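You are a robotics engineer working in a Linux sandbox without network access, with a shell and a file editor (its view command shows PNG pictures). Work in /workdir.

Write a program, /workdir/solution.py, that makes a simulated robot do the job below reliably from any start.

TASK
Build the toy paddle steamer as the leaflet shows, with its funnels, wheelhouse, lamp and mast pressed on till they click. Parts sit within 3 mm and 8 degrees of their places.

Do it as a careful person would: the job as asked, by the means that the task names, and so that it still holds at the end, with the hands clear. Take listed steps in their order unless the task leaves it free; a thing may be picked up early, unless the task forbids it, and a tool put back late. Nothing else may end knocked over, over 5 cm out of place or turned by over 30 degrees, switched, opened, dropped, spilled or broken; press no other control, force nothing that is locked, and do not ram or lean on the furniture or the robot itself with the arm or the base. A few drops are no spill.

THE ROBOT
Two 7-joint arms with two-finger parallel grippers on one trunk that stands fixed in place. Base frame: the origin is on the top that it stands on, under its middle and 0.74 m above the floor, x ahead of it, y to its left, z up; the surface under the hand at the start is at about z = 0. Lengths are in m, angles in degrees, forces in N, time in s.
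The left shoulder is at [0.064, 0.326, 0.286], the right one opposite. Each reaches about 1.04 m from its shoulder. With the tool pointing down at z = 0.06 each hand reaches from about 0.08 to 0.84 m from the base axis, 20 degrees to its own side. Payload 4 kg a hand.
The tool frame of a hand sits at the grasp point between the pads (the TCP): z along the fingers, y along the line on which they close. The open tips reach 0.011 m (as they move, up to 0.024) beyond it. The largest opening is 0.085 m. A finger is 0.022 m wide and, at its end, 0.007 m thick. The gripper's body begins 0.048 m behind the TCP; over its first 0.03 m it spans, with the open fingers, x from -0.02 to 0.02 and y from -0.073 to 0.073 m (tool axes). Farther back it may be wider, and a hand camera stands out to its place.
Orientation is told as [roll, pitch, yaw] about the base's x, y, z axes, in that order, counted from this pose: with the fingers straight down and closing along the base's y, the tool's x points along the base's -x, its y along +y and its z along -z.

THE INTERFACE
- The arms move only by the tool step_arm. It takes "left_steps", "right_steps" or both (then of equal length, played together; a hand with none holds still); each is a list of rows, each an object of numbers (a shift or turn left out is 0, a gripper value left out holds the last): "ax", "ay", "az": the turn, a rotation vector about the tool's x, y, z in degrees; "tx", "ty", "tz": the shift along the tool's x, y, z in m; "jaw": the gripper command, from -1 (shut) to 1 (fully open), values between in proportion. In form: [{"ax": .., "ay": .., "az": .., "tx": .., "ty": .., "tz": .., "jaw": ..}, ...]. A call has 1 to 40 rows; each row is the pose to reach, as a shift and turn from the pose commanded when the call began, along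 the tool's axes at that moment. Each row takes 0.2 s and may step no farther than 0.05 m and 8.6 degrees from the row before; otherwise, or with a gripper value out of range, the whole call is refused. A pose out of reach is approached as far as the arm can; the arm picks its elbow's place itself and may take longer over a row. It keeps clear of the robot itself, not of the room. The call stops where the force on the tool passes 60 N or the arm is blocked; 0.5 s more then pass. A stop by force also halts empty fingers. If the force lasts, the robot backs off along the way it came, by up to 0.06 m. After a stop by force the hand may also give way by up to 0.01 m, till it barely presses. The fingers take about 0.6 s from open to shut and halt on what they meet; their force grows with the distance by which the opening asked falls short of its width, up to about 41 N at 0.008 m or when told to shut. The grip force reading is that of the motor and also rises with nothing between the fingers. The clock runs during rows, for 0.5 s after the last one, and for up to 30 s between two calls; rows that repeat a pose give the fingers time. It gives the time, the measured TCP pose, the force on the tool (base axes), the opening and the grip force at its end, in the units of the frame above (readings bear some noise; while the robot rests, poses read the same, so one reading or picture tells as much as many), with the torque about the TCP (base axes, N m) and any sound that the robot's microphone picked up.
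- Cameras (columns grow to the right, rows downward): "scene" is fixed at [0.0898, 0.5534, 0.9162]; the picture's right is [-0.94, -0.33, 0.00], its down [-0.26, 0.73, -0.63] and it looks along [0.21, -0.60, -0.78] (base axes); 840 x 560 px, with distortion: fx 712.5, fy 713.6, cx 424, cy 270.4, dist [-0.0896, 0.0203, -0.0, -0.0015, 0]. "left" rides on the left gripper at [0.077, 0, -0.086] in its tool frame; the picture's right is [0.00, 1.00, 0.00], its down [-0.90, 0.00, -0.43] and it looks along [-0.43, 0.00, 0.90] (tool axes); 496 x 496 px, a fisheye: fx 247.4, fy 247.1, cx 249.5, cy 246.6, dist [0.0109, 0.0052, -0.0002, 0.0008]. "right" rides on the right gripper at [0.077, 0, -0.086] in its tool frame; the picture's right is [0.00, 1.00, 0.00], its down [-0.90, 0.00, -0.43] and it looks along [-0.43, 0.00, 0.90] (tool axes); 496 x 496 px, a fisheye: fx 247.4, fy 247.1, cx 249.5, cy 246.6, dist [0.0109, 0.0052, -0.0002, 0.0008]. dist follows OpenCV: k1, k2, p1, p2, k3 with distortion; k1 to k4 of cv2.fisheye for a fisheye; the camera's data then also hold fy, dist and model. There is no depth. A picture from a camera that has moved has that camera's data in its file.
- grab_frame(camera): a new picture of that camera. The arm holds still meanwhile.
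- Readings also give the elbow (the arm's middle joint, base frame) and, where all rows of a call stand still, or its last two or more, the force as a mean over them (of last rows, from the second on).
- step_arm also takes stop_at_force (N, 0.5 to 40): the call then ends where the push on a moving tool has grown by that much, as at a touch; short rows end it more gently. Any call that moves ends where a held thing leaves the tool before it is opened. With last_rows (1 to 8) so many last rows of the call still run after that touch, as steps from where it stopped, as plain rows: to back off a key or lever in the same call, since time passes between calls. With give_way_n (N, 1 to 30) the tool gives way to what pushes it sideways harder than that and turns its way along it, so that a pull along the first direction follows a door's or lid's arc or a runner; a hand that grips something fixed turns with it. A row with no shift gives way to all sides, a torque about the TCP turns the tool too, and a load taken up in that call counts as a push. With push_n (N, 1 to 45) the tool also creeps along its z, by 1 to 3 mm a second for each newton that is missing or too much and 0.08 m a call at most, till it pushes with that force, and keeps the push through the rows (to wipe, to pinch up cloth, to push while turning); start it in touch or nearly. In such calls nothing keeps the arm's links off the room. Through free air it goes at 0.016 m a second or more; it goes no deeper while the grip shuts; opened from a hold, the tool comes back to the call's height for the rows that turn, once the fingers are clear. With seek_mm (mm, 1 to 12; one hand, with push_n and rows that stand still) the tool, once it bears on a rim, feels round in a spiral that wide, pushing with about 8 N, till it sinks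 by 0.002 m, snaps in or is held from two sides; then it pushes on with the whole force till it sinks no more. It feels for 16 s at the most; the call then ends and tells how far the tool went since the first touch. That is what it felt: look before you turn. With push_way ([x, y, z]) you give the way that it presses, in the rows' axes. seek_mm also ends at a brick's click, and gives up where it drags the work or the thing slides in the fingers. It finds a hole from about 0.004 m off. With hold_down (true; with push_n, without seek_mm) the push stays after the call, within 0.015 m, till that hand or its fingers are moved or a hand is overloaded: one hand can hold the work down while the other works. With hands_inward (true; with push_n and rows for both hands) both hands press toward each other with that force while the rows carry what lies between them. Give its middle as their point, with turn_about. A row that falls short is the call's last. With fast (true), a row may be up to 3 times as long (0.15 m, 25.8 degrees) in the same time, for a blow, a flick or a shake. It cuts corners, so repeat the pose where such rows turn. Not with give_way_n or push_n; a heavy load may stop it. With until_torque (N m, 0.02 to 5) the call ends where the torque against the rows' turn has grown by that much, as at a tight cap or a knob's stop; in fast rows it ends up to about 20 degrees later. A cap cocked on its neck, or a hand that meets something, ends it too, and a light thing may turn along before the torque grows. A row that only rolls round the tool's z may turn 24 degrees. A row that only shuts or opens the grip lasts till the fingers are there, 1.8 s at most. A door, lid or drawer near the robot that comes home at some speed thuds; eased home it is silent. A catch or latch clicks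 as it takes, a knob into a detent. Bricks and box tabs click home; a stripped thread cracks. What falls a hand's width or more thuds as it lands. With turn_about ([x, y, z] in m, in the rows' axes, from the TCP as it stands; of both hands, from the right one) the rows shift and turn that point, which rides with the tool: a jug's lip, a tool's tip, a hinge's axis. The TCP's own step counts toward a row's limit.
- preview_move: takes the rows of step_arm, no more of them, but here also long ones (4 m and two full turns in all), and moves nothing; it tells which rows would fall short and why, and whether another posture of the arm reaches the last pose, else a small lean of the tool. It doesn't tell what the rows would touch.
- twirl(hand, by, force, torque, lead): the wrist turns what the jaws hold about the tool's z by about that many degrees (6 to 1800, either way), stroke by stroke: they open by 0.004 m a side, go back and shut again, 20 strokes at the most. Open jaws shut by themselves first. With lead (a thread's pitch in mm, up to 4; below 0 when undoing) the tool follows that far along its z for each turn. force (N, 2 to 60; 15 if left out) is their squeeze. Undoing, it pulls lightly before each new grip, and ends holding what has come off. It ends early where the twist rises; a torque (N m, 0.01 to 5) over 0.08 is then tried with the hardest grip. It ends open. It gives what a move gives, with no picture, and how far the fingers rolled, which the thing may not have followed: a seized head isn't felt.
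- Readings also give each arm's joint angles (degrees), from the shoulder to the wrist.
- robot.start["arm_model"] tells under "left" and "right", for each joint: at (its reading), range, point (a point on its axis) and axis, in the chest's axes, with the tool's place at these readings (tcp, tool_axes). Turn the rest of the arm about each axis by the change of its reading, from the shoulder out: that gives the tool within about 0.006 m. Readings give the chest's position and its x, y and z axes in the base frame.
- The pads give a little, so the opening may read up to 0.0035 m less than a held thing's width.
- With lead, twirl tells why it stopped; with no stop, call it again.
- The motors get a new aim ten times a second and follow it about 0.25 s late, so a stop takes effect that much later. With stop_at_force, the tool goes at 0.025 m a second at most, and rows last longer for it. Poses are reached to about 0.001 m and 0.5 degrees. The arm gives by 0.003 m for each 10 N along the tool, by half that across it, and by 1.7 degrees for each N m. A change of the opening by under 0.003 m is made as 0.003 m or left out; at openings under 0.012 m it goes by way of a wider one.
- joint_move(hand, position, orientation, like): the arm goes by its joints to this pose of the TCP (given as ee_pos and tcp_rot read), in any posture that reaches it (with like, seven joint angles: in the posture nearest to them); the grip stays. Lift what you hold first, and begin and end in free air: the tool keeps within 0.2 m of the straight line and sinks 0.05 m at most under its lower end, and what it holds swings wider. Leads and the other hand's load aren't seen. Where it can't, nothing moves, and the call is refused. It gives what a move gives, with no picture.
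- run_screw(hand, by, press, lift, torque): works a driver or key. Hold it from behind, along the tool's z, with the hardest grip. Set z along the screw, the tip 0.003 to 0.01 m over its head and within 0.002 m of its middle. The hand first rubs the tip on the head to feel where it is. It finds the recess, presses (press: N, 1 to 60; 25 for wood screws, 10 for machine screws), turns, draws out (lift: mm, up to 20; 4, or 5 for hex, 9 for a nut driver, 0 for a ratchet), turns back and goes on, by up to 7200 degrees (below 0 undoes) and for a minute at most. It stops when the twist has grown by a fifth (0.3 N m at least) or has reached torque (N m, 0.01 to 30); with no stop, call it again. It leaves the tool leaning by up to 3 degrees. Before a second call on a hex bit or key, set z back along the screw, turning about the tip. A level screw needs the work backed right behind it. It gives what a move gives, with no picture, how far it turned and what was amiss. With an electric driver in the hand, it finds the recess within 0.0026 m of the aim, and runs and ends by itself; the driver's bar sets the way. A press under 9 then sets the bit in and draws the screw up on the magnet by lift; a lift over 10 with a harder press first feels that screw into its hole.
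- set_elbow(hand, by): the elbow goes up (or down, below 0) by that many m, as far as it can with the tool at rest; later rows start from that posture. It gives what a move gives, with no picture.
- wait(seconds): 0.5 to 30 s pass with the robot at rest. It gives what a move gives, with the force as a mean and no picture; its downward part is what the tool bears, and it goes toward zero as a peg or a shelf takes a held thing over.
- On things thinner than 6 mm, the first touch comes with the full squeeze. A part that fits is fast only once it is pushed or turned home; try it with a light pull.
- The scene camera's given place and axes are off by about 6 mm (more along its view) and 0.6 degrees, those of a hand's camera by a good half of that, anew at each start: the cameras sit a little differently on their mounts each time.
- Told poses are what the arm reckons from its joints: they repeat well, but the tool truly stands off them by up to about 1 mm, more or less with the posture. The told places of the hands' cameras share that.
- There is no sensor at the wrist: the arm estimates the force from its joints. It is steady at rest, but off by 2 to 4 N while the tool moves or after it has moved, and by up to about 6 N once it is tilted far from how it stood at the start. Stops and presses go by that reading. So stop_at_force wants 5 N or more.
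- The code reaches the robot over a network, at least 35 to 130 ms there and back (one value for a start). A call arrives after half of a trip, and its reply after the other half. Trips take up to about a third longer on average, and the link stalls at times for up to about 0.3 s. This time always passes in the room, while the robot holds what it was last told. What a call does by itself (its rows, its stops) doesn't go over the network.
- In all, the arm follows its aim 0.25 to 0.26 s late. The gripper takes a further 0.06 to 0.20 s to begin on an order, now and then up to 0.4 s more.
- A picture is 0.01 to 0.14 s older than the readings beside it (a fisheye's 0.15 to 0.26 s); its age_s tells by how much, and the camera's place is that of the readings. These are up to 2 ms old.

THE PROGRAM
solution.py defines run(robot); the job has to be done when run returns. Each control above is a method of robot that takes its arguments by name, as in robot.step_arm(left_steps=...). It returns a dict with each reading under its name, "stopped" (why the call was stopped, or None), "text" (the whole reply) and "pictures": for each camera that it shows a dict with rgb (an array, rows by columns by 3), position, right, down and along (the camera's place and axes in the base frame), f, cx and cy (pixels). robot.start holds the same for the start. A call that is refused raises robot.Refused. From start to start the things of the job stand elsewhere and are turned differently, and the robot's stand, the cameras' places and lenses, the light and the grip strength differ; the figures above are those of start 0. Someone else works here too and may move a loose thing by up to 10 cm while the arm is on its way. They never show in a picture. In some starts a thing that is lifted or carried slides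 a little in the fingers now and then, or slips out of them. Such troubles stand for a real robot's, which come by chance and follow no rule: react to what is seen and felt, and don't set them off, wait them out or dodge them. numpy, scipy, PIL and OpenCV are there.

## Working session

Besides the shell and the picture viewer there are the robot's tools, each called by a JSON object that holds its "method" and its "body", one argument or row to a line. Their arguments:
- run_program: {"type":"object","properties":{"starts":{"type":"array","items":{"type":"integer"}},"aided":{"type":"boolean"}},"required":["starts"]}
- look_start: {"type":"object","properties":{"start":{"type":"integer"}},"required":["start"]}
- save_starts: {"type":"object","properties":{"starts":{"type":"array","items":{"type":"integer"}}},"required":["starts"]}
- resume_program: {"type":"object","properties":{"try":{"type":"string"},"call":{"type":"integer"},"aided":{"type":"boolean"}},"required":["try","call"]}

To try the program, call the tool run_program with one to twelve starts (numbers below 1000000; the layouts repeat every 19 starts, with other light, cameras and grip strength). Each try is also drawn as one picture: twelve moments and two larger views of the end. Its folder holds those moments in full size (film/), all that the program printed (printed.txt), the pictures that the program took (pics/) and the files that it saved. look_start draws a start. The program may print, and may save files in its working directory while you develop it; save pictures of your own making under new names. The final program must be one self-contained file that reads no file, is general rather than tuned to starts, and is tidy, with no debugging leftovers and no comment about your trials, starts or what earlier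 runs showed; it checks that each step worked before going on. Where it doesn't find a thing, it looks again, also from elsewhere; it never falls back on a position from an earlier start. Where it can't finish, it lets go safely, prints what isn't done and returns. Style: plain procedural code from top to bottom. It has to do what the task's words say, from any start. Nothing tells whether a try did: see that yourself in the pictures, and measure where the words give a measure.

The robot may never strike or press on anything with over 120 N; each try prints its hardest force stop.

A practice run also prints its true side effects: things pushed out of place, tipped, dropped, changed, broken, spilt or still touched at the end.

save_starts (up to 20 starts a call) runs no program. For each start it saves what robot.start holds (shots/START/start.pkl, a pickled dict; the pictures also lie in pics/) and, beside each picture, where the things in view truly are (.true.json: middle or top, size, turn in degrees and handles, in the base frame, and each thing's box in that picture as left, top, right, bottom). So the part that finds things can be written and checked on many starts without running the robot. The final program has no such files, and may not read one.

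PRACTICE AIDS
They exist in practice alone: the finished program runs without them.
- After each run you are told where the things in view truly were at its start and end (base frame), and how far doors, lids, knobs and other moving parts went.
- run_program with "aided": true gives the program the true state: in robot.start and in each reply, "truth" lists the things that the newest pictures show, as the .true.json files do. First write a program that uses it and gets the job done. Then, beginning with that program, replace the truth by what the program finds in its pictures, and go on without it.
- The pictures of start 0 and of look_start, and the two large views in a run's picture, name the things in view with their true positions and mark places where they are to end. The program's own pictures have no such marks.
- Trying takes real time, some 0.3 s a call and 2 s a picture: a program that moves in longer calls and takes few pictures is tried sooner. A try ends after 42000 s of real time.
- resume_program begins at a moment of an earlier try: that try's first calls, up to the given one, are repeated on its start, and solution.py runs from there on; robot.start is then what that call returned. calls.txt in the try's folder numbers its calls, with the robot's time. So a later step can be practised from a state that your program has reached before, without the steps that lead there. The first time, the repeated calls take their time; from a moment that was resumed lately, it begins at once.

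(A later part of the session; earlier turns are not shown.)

```bash
cd /workdir; wc -l src/*; ls runs | tail -20; cat dev/mk.py
```

```text
    89 src/10_geometry.py
    94 src/20_shapes.py
   145 src/30_parts.py
    86 src/40_robot.py
   109 src/50_cameras.py
    79 src/55_fitting.py
    67 src/58_maps.py
   379 src/60_finding.py
   286 src/70_planning.py
   222 src/80_moving.py
   255 src/85_tracking.py
   434 src/90_building.py
  2245 total
039_start158
039_start159
039_start160
039_start161
040_start151
041_start159
042_start162
042_start163
042_start164
042_start165
042_start166
042_start167
042_start168
042_start169
042_start170
042_start171
042_start172
042_start173
043_start167
044_start157
# mk.py [until] [run call] : dev build ; mk.py final : clean build
import sys,glob,base64
a=sys.argv[1:];s=''.join(open(f).read() for f in sorted(glob.glob('/workdir/src/*.py'))).rstrip()+'\n'
if a!=['final']:
    s=s.replace('(place_costs, _)','(place_costs, places)').replace('best = {"hand": hand,','best = {"cost": costs[i], "place": places[i][0] @ shift(grasp["offsets"][i]), "hand": hand,')
    s+=open('/workdir/dev/wrap.py').read()+f"UNTIL={a[0] if a else 99}\n"
    s+=f"CALL={a[2]};STATE={base64.b64encode(open(f'/workdir/runs/{a[1]}/cell{a[2]}.pkl','rb').read())!r}\n" if len(a)>1 else "CALL=0;STATE=None\n"
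compile(s,'s','exec');open('/workdir/solution.py','w').write(s)
```

```bash
cd /workdir; cat src/60*
```

```text
# ---------------------------------------------------------------- finding things

# Hue, its tolerance, and the ranges of saturation and of brightness (the grey board is 1).
PAINTS = {"red": (2, 8, 0.33, 2, 0.4, 9), "orange": (21, 6, 0.45, 2, 0.6, 9), "brown": (22, 8, 0.3, 2, 0, 1.2),
          "tan": (36, 3, 0.4, 0.7, 0.6, 9), "yellow": (47, 5, 0.55, 2, 0.5, 9), "green": (125, 35, 0.25, 2, 0.2, 9),
          "blue": (220, 12, 0.33, 2, 0.4, 9), "grey": (0, 180, 0, 0.08, 0.7, 1.3),
          "pale": (0, 180, 0, 0.3, 0.55, 9), "dark": (0, 180, 0, 0.35, 0, 0.9)}
ROUGHLY = {"white": "pale", "glazed": "pale", "black": "dark"}
TABLE_BRIGHTNESS = 1.7
SCORE = itemgetter("score")


def within(values, low, high, softness):
    return np.clip(np.minimum(values - low, high - values) / softness + 1, 0, 1)


def paint_map(cell, view, paint):
    """How much each pixel looks like a paint, from 0 to 1. Black and white go by what lies behind them."""
    hue, tint, bright = cv2.split(cv2.cvtColor(view["rgb"] / cell["greys"][view["hand"]], cv2.COLOR_RGB2HSV))
    if paint == "glazed":
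        return np.maximum(likeness(cell, view, "white"), cv2.dilate(likeness(cell, view, "blue"), None))
    if paint in PAINTS:
        middle, tolerance, *ranges = PAINTS[paint]
        return (within(wrap(hue - middle), -tolerance, tolerance, 3) * within(tint, *ranges[:2], 0.1)
                * within(bright, *ranges[2:], 0.2))
    pixels = project(view, camera_of(cell, view), apply(cell["board"]["pose"], shape_of("board")["points"]))
    on_board = cv2.fillConvexPoly(np.zeros_like(bright), cv2.convexHull(pixels.round().astype(np.int32)), 1)
    ratio = 100 * bright / cv2.blur(TABLE_BRIGHTNESS - (TABLE_BRIGHTNESS - 1) * cv2.erode(on_board, None), (3, 3))
    plain = np.where((tint < 0.25) & (ratio > 50), ratio, 100).clip(60, 140).astype(np.uint8)
    near, wide = cv2.medianBlur(plain, 61), cv2.medianBlur(plain, 241).astype(np.float32)
    if paint == "black":
        return within(tint * bright, 0, 0.12, 0.08) * within(ratio / near, 0, 0.6, 0.25) * within(tint, 0, 0.3, 0.15)
    contrast = ratio / np.minimum(near, 1.15 * wide)
    return np.where(on_board > 0, within(tint, 0, 0.15, 0.05) * within(contrast, 1.2, 9, 0.12),
                    within(tint, 0, 0.07 + 0.05 * within(contrast, 0, 0.8, 0.1), 0.04) * within(bright, 1, 9, 0.2))


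def likeness(cell, view, paint):
    """The paint map, of which each picture keeps the last."""
    if paint not in view["maps"]:
        view["maps"] = {paint: paint_map(cell, view, paint).astype(np.float32)}
    return view["maps"][paint]


@lru_cache(maxsize=None)
def attitudes(kind):
    """The ways a part can lie: the attitude, the yaw after which it repeats, and how unusual it is."""
    period = 1 if kind in ROUND else 180 if kind in TWO_ENDED else 360
    overturned = {"main deck": 0.15, "upper deck": 0.08, "funnel": 0.08, "lifeboat": 0.08}
    on_back = {"funnel": 0, "wheelhouse": 0, "lamp": 0, "barrel": 0, "funnel top": 0.08, "lifeboat": 0.08, "mast": 0.15}
    on_side = {"saloon": 0.08, "wheelhouse": 0.08}
    ways = ((np.eye(4), period, {kind: 0}), (turn(X, 180), period, overturned), (turn(X, 90), 360, on_side),
            (turn(Y, -90), 180 if kind in REVERSIBLE else 360, on_back), (ON_PENNANT, 360, {"flag": 0.08}))
    return [(attitude, repeat, handicaps[kind]) for attitude, repeat, handicaps in ways if kind in handicaps]


def grid_step(kind):
    return max(2.5 * MM, shape_of(kind)["radius"] / 20)


@lru_cache(maxsize=None)
def templates(kind):
    """For each attitude: the heights that show, its handicap, and a pose and a footprint for each yaw."""
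    shape, step, found = shape_of(kind), grid_step(kind), []
    half = int(shape["radius"] / step) + 4
    for attitude, period, handicap in attitudes(kind):
        skin = apply(attitude, shape["skin"])
        size = np.ptp(skin, axis=0)
        heights = [np.average(skin[:, 2] - skin[:, 2].min(), weights=apply(attitude, shape["normals"])[:, 2].clip(0))]
        if size[2] > 1.2 * size.min():
            heights = size[2] * np.array([0.2, 0.5, 0.8])
        poses = [turn(Z, yaw) @ attitude @ shift(-shape["middle"])
                 for yaw in np.arange(0, period, round(80 * step / shape["radius"]))]
        footprints = []
        for pose in poses:
            inside = np.zeros((2 * half + 1, 2 * half + 1), np.float32)
            for piece in shape["solids"]:
                if piece["paint"] == shape["paint"]:
                    corners = apply(pose, piece["corners"])[:, 1::-1] / step
                    corners -= 0.4 * unit(corners - corners.mean(0))
                    cv2.fillConvexPoly(inside, cv2.convexHull(((corners + half) * 16).astype(np.int32)), 1, 8, 4)
            rim = cv2.dilate(inside, np.ones((7, 7))) - cv2.dilate(inside, np.ones((3, 3)))
            footprints.append(inside / inside.sum() - 0.7 * rim / rim.sum())
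        found.append((heights, handicap, poses, footprints))
    return found


def guesses(cell, views, kind, area):
    """The poses in an area at which a part's footprint matches its paint best."""
    xs, ys = (np.arange(low, high, grid_step(kind)) for low, high in area.T)
    ground = np.stack(np.meshgrid(xs, ys, [0.0], indexing="ij"), -1)[:, :, 0]
    ground[..., 2] = floor_under(cell, ground)
    coarse, sights = ground[1::3, 1::3] + 12 * MM * Z, []
    for view in views:
        camera = camera_of(cell, view)
        seen = in_sight(view, camera, coarse.reshape(-1, 3), cell["things"]).reshape(coarse.shape[:2])
        weight = cv2.resize(seen * (0.3 / length(coarse - camera[:3, 3])) ** 2, (len(ys), len(xs)))
        sights.append((view, camera, weight, likeness(cell, view, shape_of(kind)["paint"])))
    total = sum(weight for _, _, weight, _ in sights) + 0.3
    found, near = [], max(4, int(0.6 * shape_of(kind)["radius"] / grid_step(kind)))
    for heights, handicap, poses, footprints in templates(kind):
        plan = sum(weight * sample(image, project(view, camera, ground + height * Z))
                   for view, camera, weight, image in sights for height in heights) / total / len(heights)
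        scores = np.array([cv2.filter2D(plan.astype(np.float32), -1, footprint, borderType=cv2.BORDER_CONSTANT)
                           for footprint in footprints])
        best = scores.max()
        for _ in range((2 if handicap else 5) * cell["effort"]):
            if scores.max() < max(0.08, 0.45 * best / cell["effort"]):
                break
            _, i, j = np.unravel_index(scores.argmax(), scores.shape)
            patch = np.s_[max(i - near, 0):i + near + 1, max(j - near, 0):j + near + 1]
            local, here = scores[(slice(None), *patch)].reshape(len(scores), -1), []
            for k in np.argsort(-local.max(1)):
                if local[k].max() > 0.65 * local.max() and all(gap(poses[k], other)[1] > 25 for other in here):
                    spot = ground[patch].reshape(-1, 3)[local[k].argmax()]
                    here.append(shift(spot) @ poses[k])
            found += here[:20 if local.max() > 0.8 * best else 6]
            scores[(slice(None), *patch)] = 0
    return found


def evidence(cell, views, thing, paint, keenness, inner_cost=0.3):
    """How well a thing's edges show, how much of a paint lies in and round it, and how much of it is in sight."""
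    shape, blockers = shape_of(thing["kind"]), [thing] + [t for t in cell["things"] if t is not thing]
    sums, exposed = np.array([0, 0, 0, 8.0]), 0
    for view in views:
        camera = view["camera"]
        eye = apply(inverse(thing["pose"]), camera[:3, 3])
        chosen = facing_edges(shape, eye)
        facing = np.sum(shape["normals"] * unit(eye - shape["skin"]), 1) * (shape["skin paints"] == shape["paint"])
        faces = np.flatnonzero(facing > 0.25)[::1 + len(facing) // 500]
        spots = apply(thing["pose"], np.vstack([shape["points"][chosen], shape["skin"][faces]]))
        edges_seen, faces_seen = np.split(in_sight(view, camera, spots, blockers), [len(chosen)])
        if edges_seen.sum() < 4 or not faces_seen.any():
            continue
        exposed = max(exposed, faces_seen.mean())
        points, pixels, normals, sizes = draw_edges(view, camera, shape, thing["pose"], chosen[edges_seen])
        inner = behind_thing(thing, 2 * points - camera[:3, 3], camera[:3, 3], -0.3 * MM)
        miss, clear = find_edges(view, pixels, normals, 2)
        image, outline = likeness(cell, view, paint), sizes * ~inner
        inside = np.average(sample(image, project(view, camera, spots[len(chosen):][faces_seen])),
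                            weights=facing[faces][faces_seen])
        sums += [sizes @ (np.minimum(keenness * clear, 1) * np.exp(-(miss / 0.9) ** 2) - inner_cost * inner),
                 outline.sum() * inside, outline @ sample(image, pixels + 2.5 * normals), outline.sum()]
    return *sums[:3] / sums[3], exposed


def presence(cell, views, thing):
    """How well the pictures bear out a thing where it is expected: about 0 for not at all, 1 for entirely."""
    paint = shape_of(thing["kind"])["paint"]
    edges, inside, _, exposed = evidence(cell, views, thing, ROUGHLY.get(paint, paint), 2.5)
    return edges * min(inside / 0.3, exposed / 0.15, 1)


def intrusion(cell, thing):
    """The share of a thing's surface, or of the layer just under it, that lies inside other things."""
    shape = shape_of(thing["kind"])
    layers = np.array([shape["skin"], shape["skin"] - 3 * MM * shape["normals"]])
    skin = apply(thing["pose"], layers[:, ::1 + len(shape["skin"]) // 150])
    inside = np.zeros(skin.shape[:2], bool)
    for other in cell["things"]:
        reach = shape["radius"] + shape_of(other["kind"])["radius"]
        if other is not thing and length(centre_of(other) - centre_of(thing)) < reach:
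            points = apply(inverse(other["pose"]), skin)
            for planes in (piece["planes"] for piece in shape_of(other["kind"])["solids"]):
                inside |= (points @ planes[:, :3].T + planes[:, 3]).max(2) < other.get("halo", 0) - 2 * MM
    return inside.mean(1).max()


def resemblance(cell, views, thing):
    """Like presence, but stricter, since it has to tell a part from all else on the table.

    The mast's upright sides are mostly in shade, so it need not look white.
    """
    edges, inside, outside, exposed = evidence(cell, views, thing, shape_of(thing["kind"])["paint"], 1)
    if thing["kind"] == "mast":
        score = presence(cell, views, thing) - outside
    else:
        score = (0.7 * edges + 0.5 * (min(inside, 0.75) - outside)) * min(inside / 0.35, exposed / 0.3, 1)
    return score * within(intrusion(cell, thing), 0, 0.12, 0.3)


def lean_of(thing):
    """By how many degrees a part is off lying flat."""
    upward = abs(thing["pose"][2, :3])
    if thing["kind"] in ROUND + ("axle",):
        along = upward[1 if thing["kind"] == "axle" else 2]
        upward = [along, np.sqrt(abs(1 - along ** 2))]
    if thing["kind"] == "flag":
        upward = [upward[2], upward @ ON_PENNANT[2, :3]]
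    return np.degrees(np.arccos(min(max(upward), 1)))


def resting_freedom(cell, thing, slack):
    """A part that lies flat can only slide and spin; one that is propped on something can tip too."""
    corners = apply(thing["pose"], shape_of(thing["kind"])["corners"])
    flat = lean_of(thing) < 1.6 and abs(floor_under(cell, centre_of(thing)) - corners[:, 2].min()) < MM
    pivot = shift(centre_of(thing))
    return freedom([thing], pivot, (slack, slack, 0.02 if flat else 2), (0.01, 0.01, 12) if flat else (8, 8, 12))


def best_views(cell, views, thing, count=3):
    shape = shape_of(thing["kind"])
    points = apply(thing["pose"], shape["skin"][::len(shape["skin"]) // 20])
    others = [other for other in cell["things"] if other is not thing]
    cameras = [camera_of(cell, view) for view in views]
    worth = np.array([np.mean(in_sight(view, camera, points, others) / length(points - camera[:3, 3]))
                      for view, camera in zip(views, cameras)])
    return [views[i] for i in np.argsort(-worth)[:count] if worth[i] > 0.4 * worth.max()]


def try_pose(cell, views, kind, pose):
    """Fit a part from a pose at which it may rest, and score the outcome."""
    thing = {"kind": kind, "pose": pose}
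    thing["views"] = best_views(cell, views, thing)
    reaches = (10, 6, 4) if shape_of(kind)["radius"] > 0.05 else (5, 3)
    fit(cell, thing["views"], [resting_freedom(cell, thing, 4)], reaches)
    resting = rest(cell, kind, thing["pose"])
    if lean_of(thing) < 4 and gap(resting, thing["pose"])[0] < 4 * MM:
        thing["pose"] = resting
    fit(cell, thing["views"], [resting_freedom(cell, thing, 2)], (2.5, 2))
    thing["score"] = resemblance(cell, thing["views"], thing)
    return thing


@lru_cache(maxsize=None)
def upsides(kind):
    """The directions, in a part's frame, that can point up when it lies still, and how unusual each is."""
    ways = [(*(attitude @ same)[2, :3], odd) for attitude, _, odd in attitudes(kind) for same in symmetries(kind)]
    return np.array(ways)[:, :3], np.array(ways)[:, 3]


def oddness(cell, thing):
    """How much it speaks against a pose that the part lies in an unusual way, leans, floats or has sunk in."""
    ups, odd = upsides(thing["kind"])
    askew = np.degrees(np.arccos((ups @ thing["pose"][2, :3]).clip(-1, 1)))
    afloat = gap(rest(cell, thing["kind"], thing["pose"]), thing["pose"])[0]
    return np.min(odd + 0.003 * (askew - 35).clip(0)) + 0.003 * lean_of(thing) + 25 * max(0, afloat - 1.5 * MM)


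def variant(cell, thing, dice):
    """Another pose to try: the first guess jogged, or on uneven ground the fitted pose tipped or on another side."""
    kind, shape, luck = thing["kind"], shape_of(thing["kind"]), dice.random()
    twist = dice.normal(size=6) * [4 * MM, 4 * MM, 0, 0.14, 0.14, 0.16]
    outline = 1.25 * apply(thing["pose"], shape["cloud"]) - 0.25 * centre_of(thing)
    if luck < 0.5 or np.ptp(floor_under(cell, outline)) < MM:
        guess = nudge(twist * [1, 1, 0, 0, 0, 1], apply(thing["guess"], shape["middle"])) @ thing["guess"]
        return settle(cell, kind, guess), guess
    if luck < 0.75:
        return rest(cell, kind, nudge(twist, centre_of(thing)) @ thing["pose"]), thing["guess"]
    quarters = Rotation.create_group("O").as_rotvec()[dice.integers(24)]
    return rest(cell, kind, thing["pose"] @ nudge(np.r_[0 * Z, quarters], shape["solids"][0]["middle"])), thing["guess"]


def search(cell, views, kind, area=WORKSPACE):
    """The likeliest place of a part that is not among the known things, with its score."""
    cell = dict(cell, things=[{"halo": MM, **thing} for thing in cell["things"]])
    rivals, dice = [], np.random.default_rng(0)

    def attempt(pose, guess):
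        thing = dict(try_pose(cell, views, kind, pose), guess=guess)
        thing["score"] -= oddness(cell, thing)
        alike = [other for other in rivals if length(centre_of(other) - centre_of(thing)) < 10 * MM
                 and gap(nearest_twin(kind, other["pose"], thing["pose"]), thing["pose"])[1] < 20]
        rivals[:] = sorted([other for other in rivals if not among(other, alike)] + [max(alike + [thing], key=SCORE)],
                           key=SCORE, reverse=True)

    on_pegs = [cell["board"]["pose"] @ shift(x * MM, y * MM, 0) for x, y in BOARD_PEGS if kind == "mast"]
    for guess in guesses(cell, views, kind, area) + on_pegs:
        attempt(settle(cell, kind, guess), guess)
    for count in range(200):
        if not rivals or rivals[0]["score"] < 0.2 or count > max(30, 700 * (1.02 - rivals[0]["score"])):
            break
        close = [thing for thing in rivals[:16] if thing["score"] > 0.55 * rivals[0]["score"]]
        attempt(*variant(cell, close[int(dice.random() ** 2 * len(close))], dice))
    return rivals[0] if rivals else {"kind": kind, "score": 0}


def look_alikes(kind, pose):
    """A pose, and those that are half a turn from it about an axis of the part's main piece."""
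    middle = shape_of(kind)["solids"][0]["middle"]
    return [pose @ nudge(np.r_[0 * Z, np.pi * axis], middle) for axis in (0 * Z, Z, X, Y)]


def right_way_round(cell, views, thing):
    """A deck's outline doesn't tell which way round it is. Turn its pose if its pegs show better another way."""
    if thing["kind"] in DECKS:
        poses, paint = look_alikes(thing["kind"], thing["pose"]), shape_of(thing["kind"])["paint"]
        scores = [evidence(cell, views, dict(thing, pose=pose), paint, 2.5, 0.13)[0] for pose in poses]
        if max(scores) > scores[0] + 0.015:
            thing["pose"] = poses[np.argmax(scores)]


def cover_paints(cell, views, things, spreads):
    """Try moves of some things together, ever smaller ones, for that by which they cover most of their paints."""
    dice, pivot, sights = np.random.default_rng(cell["effort"]), centre_of(things[0]), []
    for thing, view in product(things, views):
        shape, camera = shape_of(thing["kind"]), camera_of(cell, view)
        skin, normals = apply(thing["pose"], shape["skin"]), shape["normals"] @ thing["pose"][:3, :3].T
        bare = np.flatnonzero(shape["skin paints"] == shape["paint"])[::len(skin) // 160]
        for other in things:
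            bare = bare if other is thing else bare[~behind_thing(other, skin[bare], camera[:3, 3], MM)]
        if len(bare):
            sights.append((view, camera, likeness(cell, view, shape["paint"]) - 0.4, skin[bare], normals[bare]))
    moves = [np.eye(4)] * 100
    for share in np.geomspace(1, 0.015, 14):
        moves += [nudge(share * dice.normal(size=6) * spreads, apply(move, pivot)) @ move for move in moves * 15]
        transposed, covered = np.transpose(moves, (0, 2, 1))[..., :3], np.zeros(len(moves))
        for view, camera, image, skin, normals in sights:
            points = skin @ transposed[:, :3] + transposed[:, 3:]
            facing = np.sum(normals @ transposed[:, :3] * unit(camera[:3, 3] - points), 2).clip(0)
            covered += np.sum(facing * sample(image, project(view, camera, points)), 1)
        moves = [moves[i] for i in np.argsort(-covered)[:20]]
    return moves[0]


def search_propped(cell, views, best):
    """A part that has fallen can lean on other things at any angle, so tumble it about to better the best find.

    A small part is tried where that find is, and a big one wherever its paint shows.
    """
    kind, shape, found = best["kind"], shape_of(best["kind"]), [best]
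    if kind in BIG:
        spots = {tuple(np.round(apply(guess, shape["middle"])[:2] / 0.06) * 0.06)
                 for guess in guesses(cell, views, kind, WORKSPACE)}
        centres = [np.r_[spot, height] for spot, height in product(sorted(spots), (0.025, 0.05, 0.08, 0.11))]
    else:
        centres = [centre_of(best) + height * MM * Z for height in (0, 4, 8) if best["score"] > 0.22]
        for centre, pose in product(centres[:1], [pose for _, _, poses, _ in templates(kind) for pose in poses]):
            thing = try_pose(cell, views, kind, rest(cell, kind, shift(centre) @ pose))
            found.append(dict(thing, score=thing["score"] - oddness(cell, thing)))
    spreads = np.repeat((0.03 if kind in BIG else 0.008, 2), 3)
    for centre in centres:
        thing = {"kind": kind, "pose": shift(centre - shape["middle"])}
        tumble = cover_paints(cell, best_views(cell, views, thing, 8), [thing], spreads)
        for pose in look_alikes(kind, tumble @ thing["pose"]):
            thing = try_pose(cell, views, kind, pose)
            if rest(cell, kind, thing["pose"])[2, 3] < thing["pose"][2, 3] + 5 * MM:
                found.append(dict(thing, score=thing["score"] - 0.1 * (kind in SMALL)))
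    return max(found, key=SCORE)


def balance_colours(cell, views):
    """Take each camera's grey from the dull middle tones under it, which are mostly the board's."""
    for hand in HANDS:
        colours = np.vstack([view["rgb"][80:290:3, 80:420:3].reshape(-1, 3) for view in views if view["hand"] == hand])
        grey = np.median(colours[colours.min(1) > 0.65 * colours.max(1)], 0)
        for _ in range(3):
            ratios = colours / grey
            grey = np.median(colours[(ratios.min(1) > 0.9 * ratios.max(1)) & (abs(ratios[:, 1] - 1) < 0.35)], 0)
        cell["greys"][hand] = grey


def find_board(cell, views):
    bare = dict(cell, board=None)
    guess = rest(bare, "board", guesses(bare, views, "board", WORKSPACE)[0])
    guess = guess @ turn(Z, 180 * (guess[0, 0] < 0))
    tries = [{"kind": "board", "pose": shift(x, y, 0) @ guess @ turn(Z, yaw)}
             for x, y, yaw in product((-0.015, 0, 0.015), (-0.02, 0, 0.02), (-1, 1))]
    for board in tries:
        fit(bare, views, [freedom([board], board["pose"], (15, 15, 0), (0, 0, 4))], (10, 7, 4, 2, 2))
    return max(tries, key=lambda board: board["matched"])


def find_leaflet(cell, views):
    """The leaflet is the stretch of paper white that leans back behind the board's far side."""
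    foot = cell["board"]["pose"] @ shift((BOARD[0] + 35) * MM, 0, 0)
    ys, shares = np.meshgrid(np.arange(-0.5, 0.5, 2 * MM), np.linspace(0.03, 0.4, 25))
    face = apply(foot, np.stack([0.142 * shares, ys, 0.27 * shares], -1))
    votes = 0
    for view in views:
        camera = camera_of(cell, view)
        seen = in_sight(view, camera, face.reshape(-1, 3), cell["things"]).reshape(ys.shape)
        votes += (seen * (sample(likeness(cell, view, "white"), project(view, camera, face)) - 0.4)).sum(0)
    leaflet = {"kind": "leaflet", "pose": foot @ shift(0, ys[0, np.convolve(votes, np.ones(209), "same").argmax()], 0)}
    fit(cell, views, [freedom([leaflet], leaflet["pose"], (3, 3, 0), (0, 0, 0.3))], (4, 3, 2))
    return dict(leaflet, halo=5 * MM)
```

```bash
cd /workdir; cat src/85*
```

```text
# ---------------------------------------------------------------- the boat

# The leaflet's steps: the part, the step whose part carries it (0 is the hull), its place on that part (x and z),
# how far it goes down over its peg (all in mm), and whether it clicks.
STACK = HULL_TOP + DECK + SALOON + UPPER
STEPS = (("hull", None, 0, 0, 0, False),
         ("axle", 0, 0, 32.3, 10, False),
         ("main deck", 0, 0, HULL_TOP, 60, False),
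         ("saloon", 0, 0, HULL_TOP + DECK, 50, False),
         ("upper deck", 0, 0, STACK - UPPER, 24, False),
         ("funnel", 0, -POST, STACK, 16, True),
         ("funnel", 0, POST, STACK, 16, True),
         ("funnel top", 5, 0, 36, 9, False),
         ("funnel top", 6, 0, 36, 9, False),
         ("wheelhouse", 4, 56, UPPER, 7, True),
         ("roof", 9, 0.4, 26, 18, False),
         ("lifeboat", 4, -56, UPPER, 9, False),
         ("lamp", 9, 0, 35, 9, True),
         ("orange ring", 2, -92, DECK, 22, False),
         ("white ring", 2, -92, DECK + 8.7, 13, False),
         ("barrel", 2, 98, DECK, 10, False),
         ("mast", 2, 131, DECK, 12, True),
         ("flag", 16, 0, 59.5, 23, False))


def place_of(cell, step):
    _, carrier, x, z, _, _ = STEPS[step]
    pose = cell["boat"][carrier]["pose"] @ shift(x * MM, 0, z * MM)
    if STEPS[carrier][0] in ROUND:
        pose[:3, :3] = cell["boat"][0]["pose"][:3, :3]
    return pose


def goals_of(cell, step):
    return [place_of(cell, step) @ same for same in symmetries(STEPS[step][0])]


def in_place(cell, thing, step, proud=0.0):
    """Whether all of a part is close to its place, or at most so much higher."""
    corners = shape_of(thing["kind"])["corners"]
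    place = nearest_twin(thing["kind"], place_of(cell, step), thing["pose"])
    place = shift(np.clip(thing["pose"][2, 3] - place[2, 3], 0, proud) * Z) @ place
    return (length(apply(place, corners) - apply(thing["pose"], corners)).max() < 2.8 * MM
            and gap(place, thing["pose"])[1] < 7)


def rides_on(step, carrier):
    return step == carrier or (step > 0 and rides_on(STEPS[step][1], carrier))


def boat_freedoms(cell):
    """The whole boat may have slid on the board, and each part, with all that it carries, has a little play."""
    boat, freedoms = cell["boat"], []
    for step, thing in sorted(boat.items()):
        riders = [boat[other] for other in boat if rides_on(other, step)]
        if step:
            thing["pose"] = frame(*thing["pose"][:3, :3].T, place_of(cell, step)[:3, 3])
        slide, spin = (0.3, 0.7) if step else (3, 1.5)
        freedoms.append(freedom(riders, thing["pose"], (slide, slide, 0), (0, 0, spin)))
    return freedoms


def track_boat(cell, views):
    """Fit the boat to pictures; if it has been pushed, search by its paints. Gives the share of edges that match."""
    parts = list(cell["boat"].values())
    began = [dict(thing) for thing in parts]

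    def match(push):
        for thing, was in zip(parts, began):
            thing["pose"] = push @ was["pose"]
        fit(cell, views, boat_freedoms(cell), (8, 5, 3, 2))
        return sum(thing["matched"] for thing in parts) / (sum(thing["shown"] for thing in parts) + 60)

    score = match(np.eye(4))
    if score < 0.5:
        bright = [thing for thing in began if thing["kind"] in ("hull", "axle", "main deck", "upper deck")]
        push = cover_paints(cell, views, bright, np.array([0.04, 0.04, 0, 0, 0, 0.2]))
        best = max((push @ shift(began[0]["pose"][:3, :2] @ offset * MM)
                    for offset in product((-14, -7, 0, 7, 14), (-5, 0, 5))), key=match)
        score = match(best if match(best) > max(0.35, score + 0.1) else np.eye(4))
    return score


def in_the_way(cell, step):
    """The other loose parts that lie where a step's part has to go."""
    kind = STEPS[step][0]
    points = cloud_of([{"kind": kind, "pose": place_of(cell, step)}])
    return [thing for thing in loose_parts(cell) if thing["kind"] != kind
            and (height_map([thing], 4 * MM)[map_cells(points)] > points[:, 2] - 2 * MM).any()]


def add_to_boat(cell, thing, step):
    place = place_of(cell, step)
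    skew = rotation_between(place, nearest_twin(thing["kind"], thing["pose"], place))[2]
    thing.update(pose=place @ turn(Z, np.degrees(skew)), views=[])
    cell["boat"][step] = thing


# ---------------------------------------------------------------- keeping track of the parts

SURVEY = ((0.54, 0.34, 0.26, 30, 0), (0.36, 0.3, 0.22, 30, 0), (0.25, 0.22, 0.2, 0, -15))
OVER_BOARD = ((0.33, 0.05, 0.19, 0, 0), (0.32, 0.08, 0.19, 90, 10), (0.33, 0.05, 0.19, 180, 0))


def convincing(thing, doubt=0):
    return thing["score"] + doubt > (0.4 if thing["kind"] in ("hull", "mast") else 0.5)


def loose_parts(cell, kinds=BIG + SMALL):
    return [thing for thing in cell["things"]
            if thing["kind"] in kinds and "hand" not in thing and not among(thing, cell["boat"].values())]


def without(cell, *things):
    return dict(cell, things=[other for other in cell["things"] if not among(other, things)])


def forget(cell, thing):
    cell.update(without(cell, thing))


def around(point, radius):
    return np.array([point[:2] - radius, point[:2] + radius])


def look_over_table(cell, aside):
    """Pictures of the whole table, taken from the survey's stops or some way aside from them."""
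    views = []
    for hand, stop in product(HANDS, SURVEY + OVER_BOARD):
        travel(cell, hand, shift(aside) @ tool_at(hand, *stop), OPEN)
        views.append(look(cell, hand))
        cell["lenses"][hand] = dict(views[-1], rgb=None), inverse(pose_of(cell, hand)) @ views[-1]["told"]
    return views


def hand_near(point):
    return "left" if point[1] > 0 else "right"


def look_along_hull(cell):
    """Pictures of the four quarters of the hull's foot, which the boat hides from above."""
    views = []
    for end, side in product((1, -1), (1, -1)):
        foot = np.array([(x, side * (y + 6), 8) for x, y in HULL_LINE if x * end > 30]) * MM
        foot = apply(cell["boat"][0]["pose"], foot)
        hand = hand_near(foot.mean(0))
        park(cell, OTHER[hand])
        views.append(look_across(cell, hand, foot, []))
    return views


def find_missing(cell, views, kinds, area, doubt=0):
    """Search for each part whose place is not known: on the table, on other things, where last held, on its peg."""
    for kind in kinds:
        for _ in range(sum(row[0] == kind for row in STEPS) - sum(thing["kind"] == kind for thing in cell["things"])):
            found = [search(cell, views, kind, area)]
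            if found[0]["score"] < 0.8:
                parts = [thing for thing in cell["things"] if "halo" not in thing]
                found.append(search(dict(cell, relief=height_map(parts, 0)), views, kind, area))
                found += [search(cell, views, kind, around(spot, 0.08 + shape_of(kind)["radius"]))
                          for which, spot in cell["last held"].items() if which == kind]
                found += [try_pose(cell, views, kind, place_of(cell, step)) for step, row in enumerate(STEPS)
                          if row[0] == kind and row[1] in cell["boat"] and step not in cell["boat"]]
            thing = max(found, key=SCORE)
            if cell["effort"] > 1 and thing["score"] < (1 if kind in BIG else 0.8):
                thing = search_propped(cell, views, thing)
            if convincing(thing, doubt):
                right_way_round(cell, thing["views"], thing)
                cell["things"].append(thing)


def survey(cell, aside):
    """Look over the table, calibrate the cameras on the three big parts, and find the rest. False without a hull."""
    for hand in HANDS:
        straighten(cell, hand, tool_at(hand, *SURVEY[0]))
    views = look_over_table(cell, aside)
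    central = views[3:6] + views[9:]
    balance_colours(cell, views[1:6] + views[7:])
    cell["board"] = find_board(cell, views)
    big = [search(cell, central, "hull")]
    if not convincing(big[0]):
        return False
    cell["slack"] = 0.45
    fit(cell, views, [resting_freedom(cell, big[0], 5)], (16, 12, 8, 5, 3, 2), calibrate=True)
    cell["things"].append(big[0])
    cell["boat"][0] = big[0]
    for kind in BIG[:2]:
        big += filter(convincing, [search(cell, central, kind)])
    fit(cell, views, [resting_freedom(cell, thing, 5) for thing in big], calibrate=True)
    cell["things"] += big[1:]
    cell["board"] = find_board(cell, views)
    for view in views:
        view["maps"].clear()
    cell["things"].append(find_leaflet(cell, views))
    find_missing(cell, views, BIG + SMALL, WORKSPACE)
    return True


def survey_again(cell, wanted, aside):
    """Check on the boat and on the loose parts, but for those under a big one, and search for what is not in place.

    Till the main deck is on, what falls on a wheel can lever the axle out of its slot.
    """
    views = look_over_table(cell, aside)
    track_boat(cell, views)
    if max(cell["boat"]) == 1 and presence(cell, best_views(cell, views, cell["boat"][1]), cell["boat"][1]) < 0.2:
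        del cell["boat"][1]
    for kinds, lids in ((BIG, ()), (SMALL, BIG)):
        covered = height_map(loose_parts(cell, lids), 10 * MM) > 0
        for thing in loose_parts(cell, kinds):
            found = try_pose(without(cell, thing), views, thing["kind"], thing["pose"])
            if found["score"] > (0.95 if kinds is BIG else 0.8):
                thing.update(found)
            elif not covered[map_cells(centre_of(thing))]:
                forget(cell, thing)
        find_missing(cell, views, kinds, WITHIN_REACH)
    if not loose_parts(cell, [wanted]):
        in_shade = around(centre_of(cell["boat"][0]), 0.18)
        find_missing(cell, views + look_along_hull(cell), [wanted], in_shade, doubt=0.2 * (cell["effort"] > 2))


def look_closely(cell, thing, view):
    """Correct a loose part's pose from a close picture. Forget the part if it is not there or anywhere near."""
    kind, others, radius = thing["kind"], without(cell, thing), shape_of(thing["kind"])["radius"]
    views = [view] + thing["views"][:3]
    found = try_pose(others, views, kind, thing["pose"])
    nearby = search(others, views, kind, around(centre_of(thing), radius + 20 * MM))
    found = nearby if nearby["score"] > found["score"] + 0.03 else found
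    fit(others, [view], [freedom([found], shift(centre_of(found)), (3, 3, 0), (0, 0, 3))], (6, 3, 2))
    there, found["score"] = presence(others, [view], found) > 0.4, resemblance(others, [view], found)
    if not there or found["score"] < 0.85:
        moved = search(others, [view], kind, around(centre_of(thing), radius + 0.13))
        if convincing(moved) and moved["score"] > found["score"] + 0.15 * there:
            there, found = True, moved
    if there:
        right_way_round(others, [view], found)
        thing.update(found)
    else:
        forget(cell, thing)
    return there


def check_neighbours(cell, thing, view):
    """Someone may have moved the parts that lay round this one."""
    for other in loose_parts(without(cell, thing)):
        points = apply(other["pose"], shape_of(other["kind"])["skin"][::10])
        if (length(centre_of(other) - centre_of(thing)) < 0.16
                and in_sight(view, camera_of(cell, view), points, without(cell, other)["things"]).mean() > 0.7):
            found = try_pose(without(cell, other), [view], other["kind"], other["pose"])
            if presence(without(cell, other), [view], found) < 0.25:
                moved = search(without(cell, other), [view], other["kind"], around(centre_of(other), 0.16))
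                if convincing(moved):
                    other.update(moved)
```

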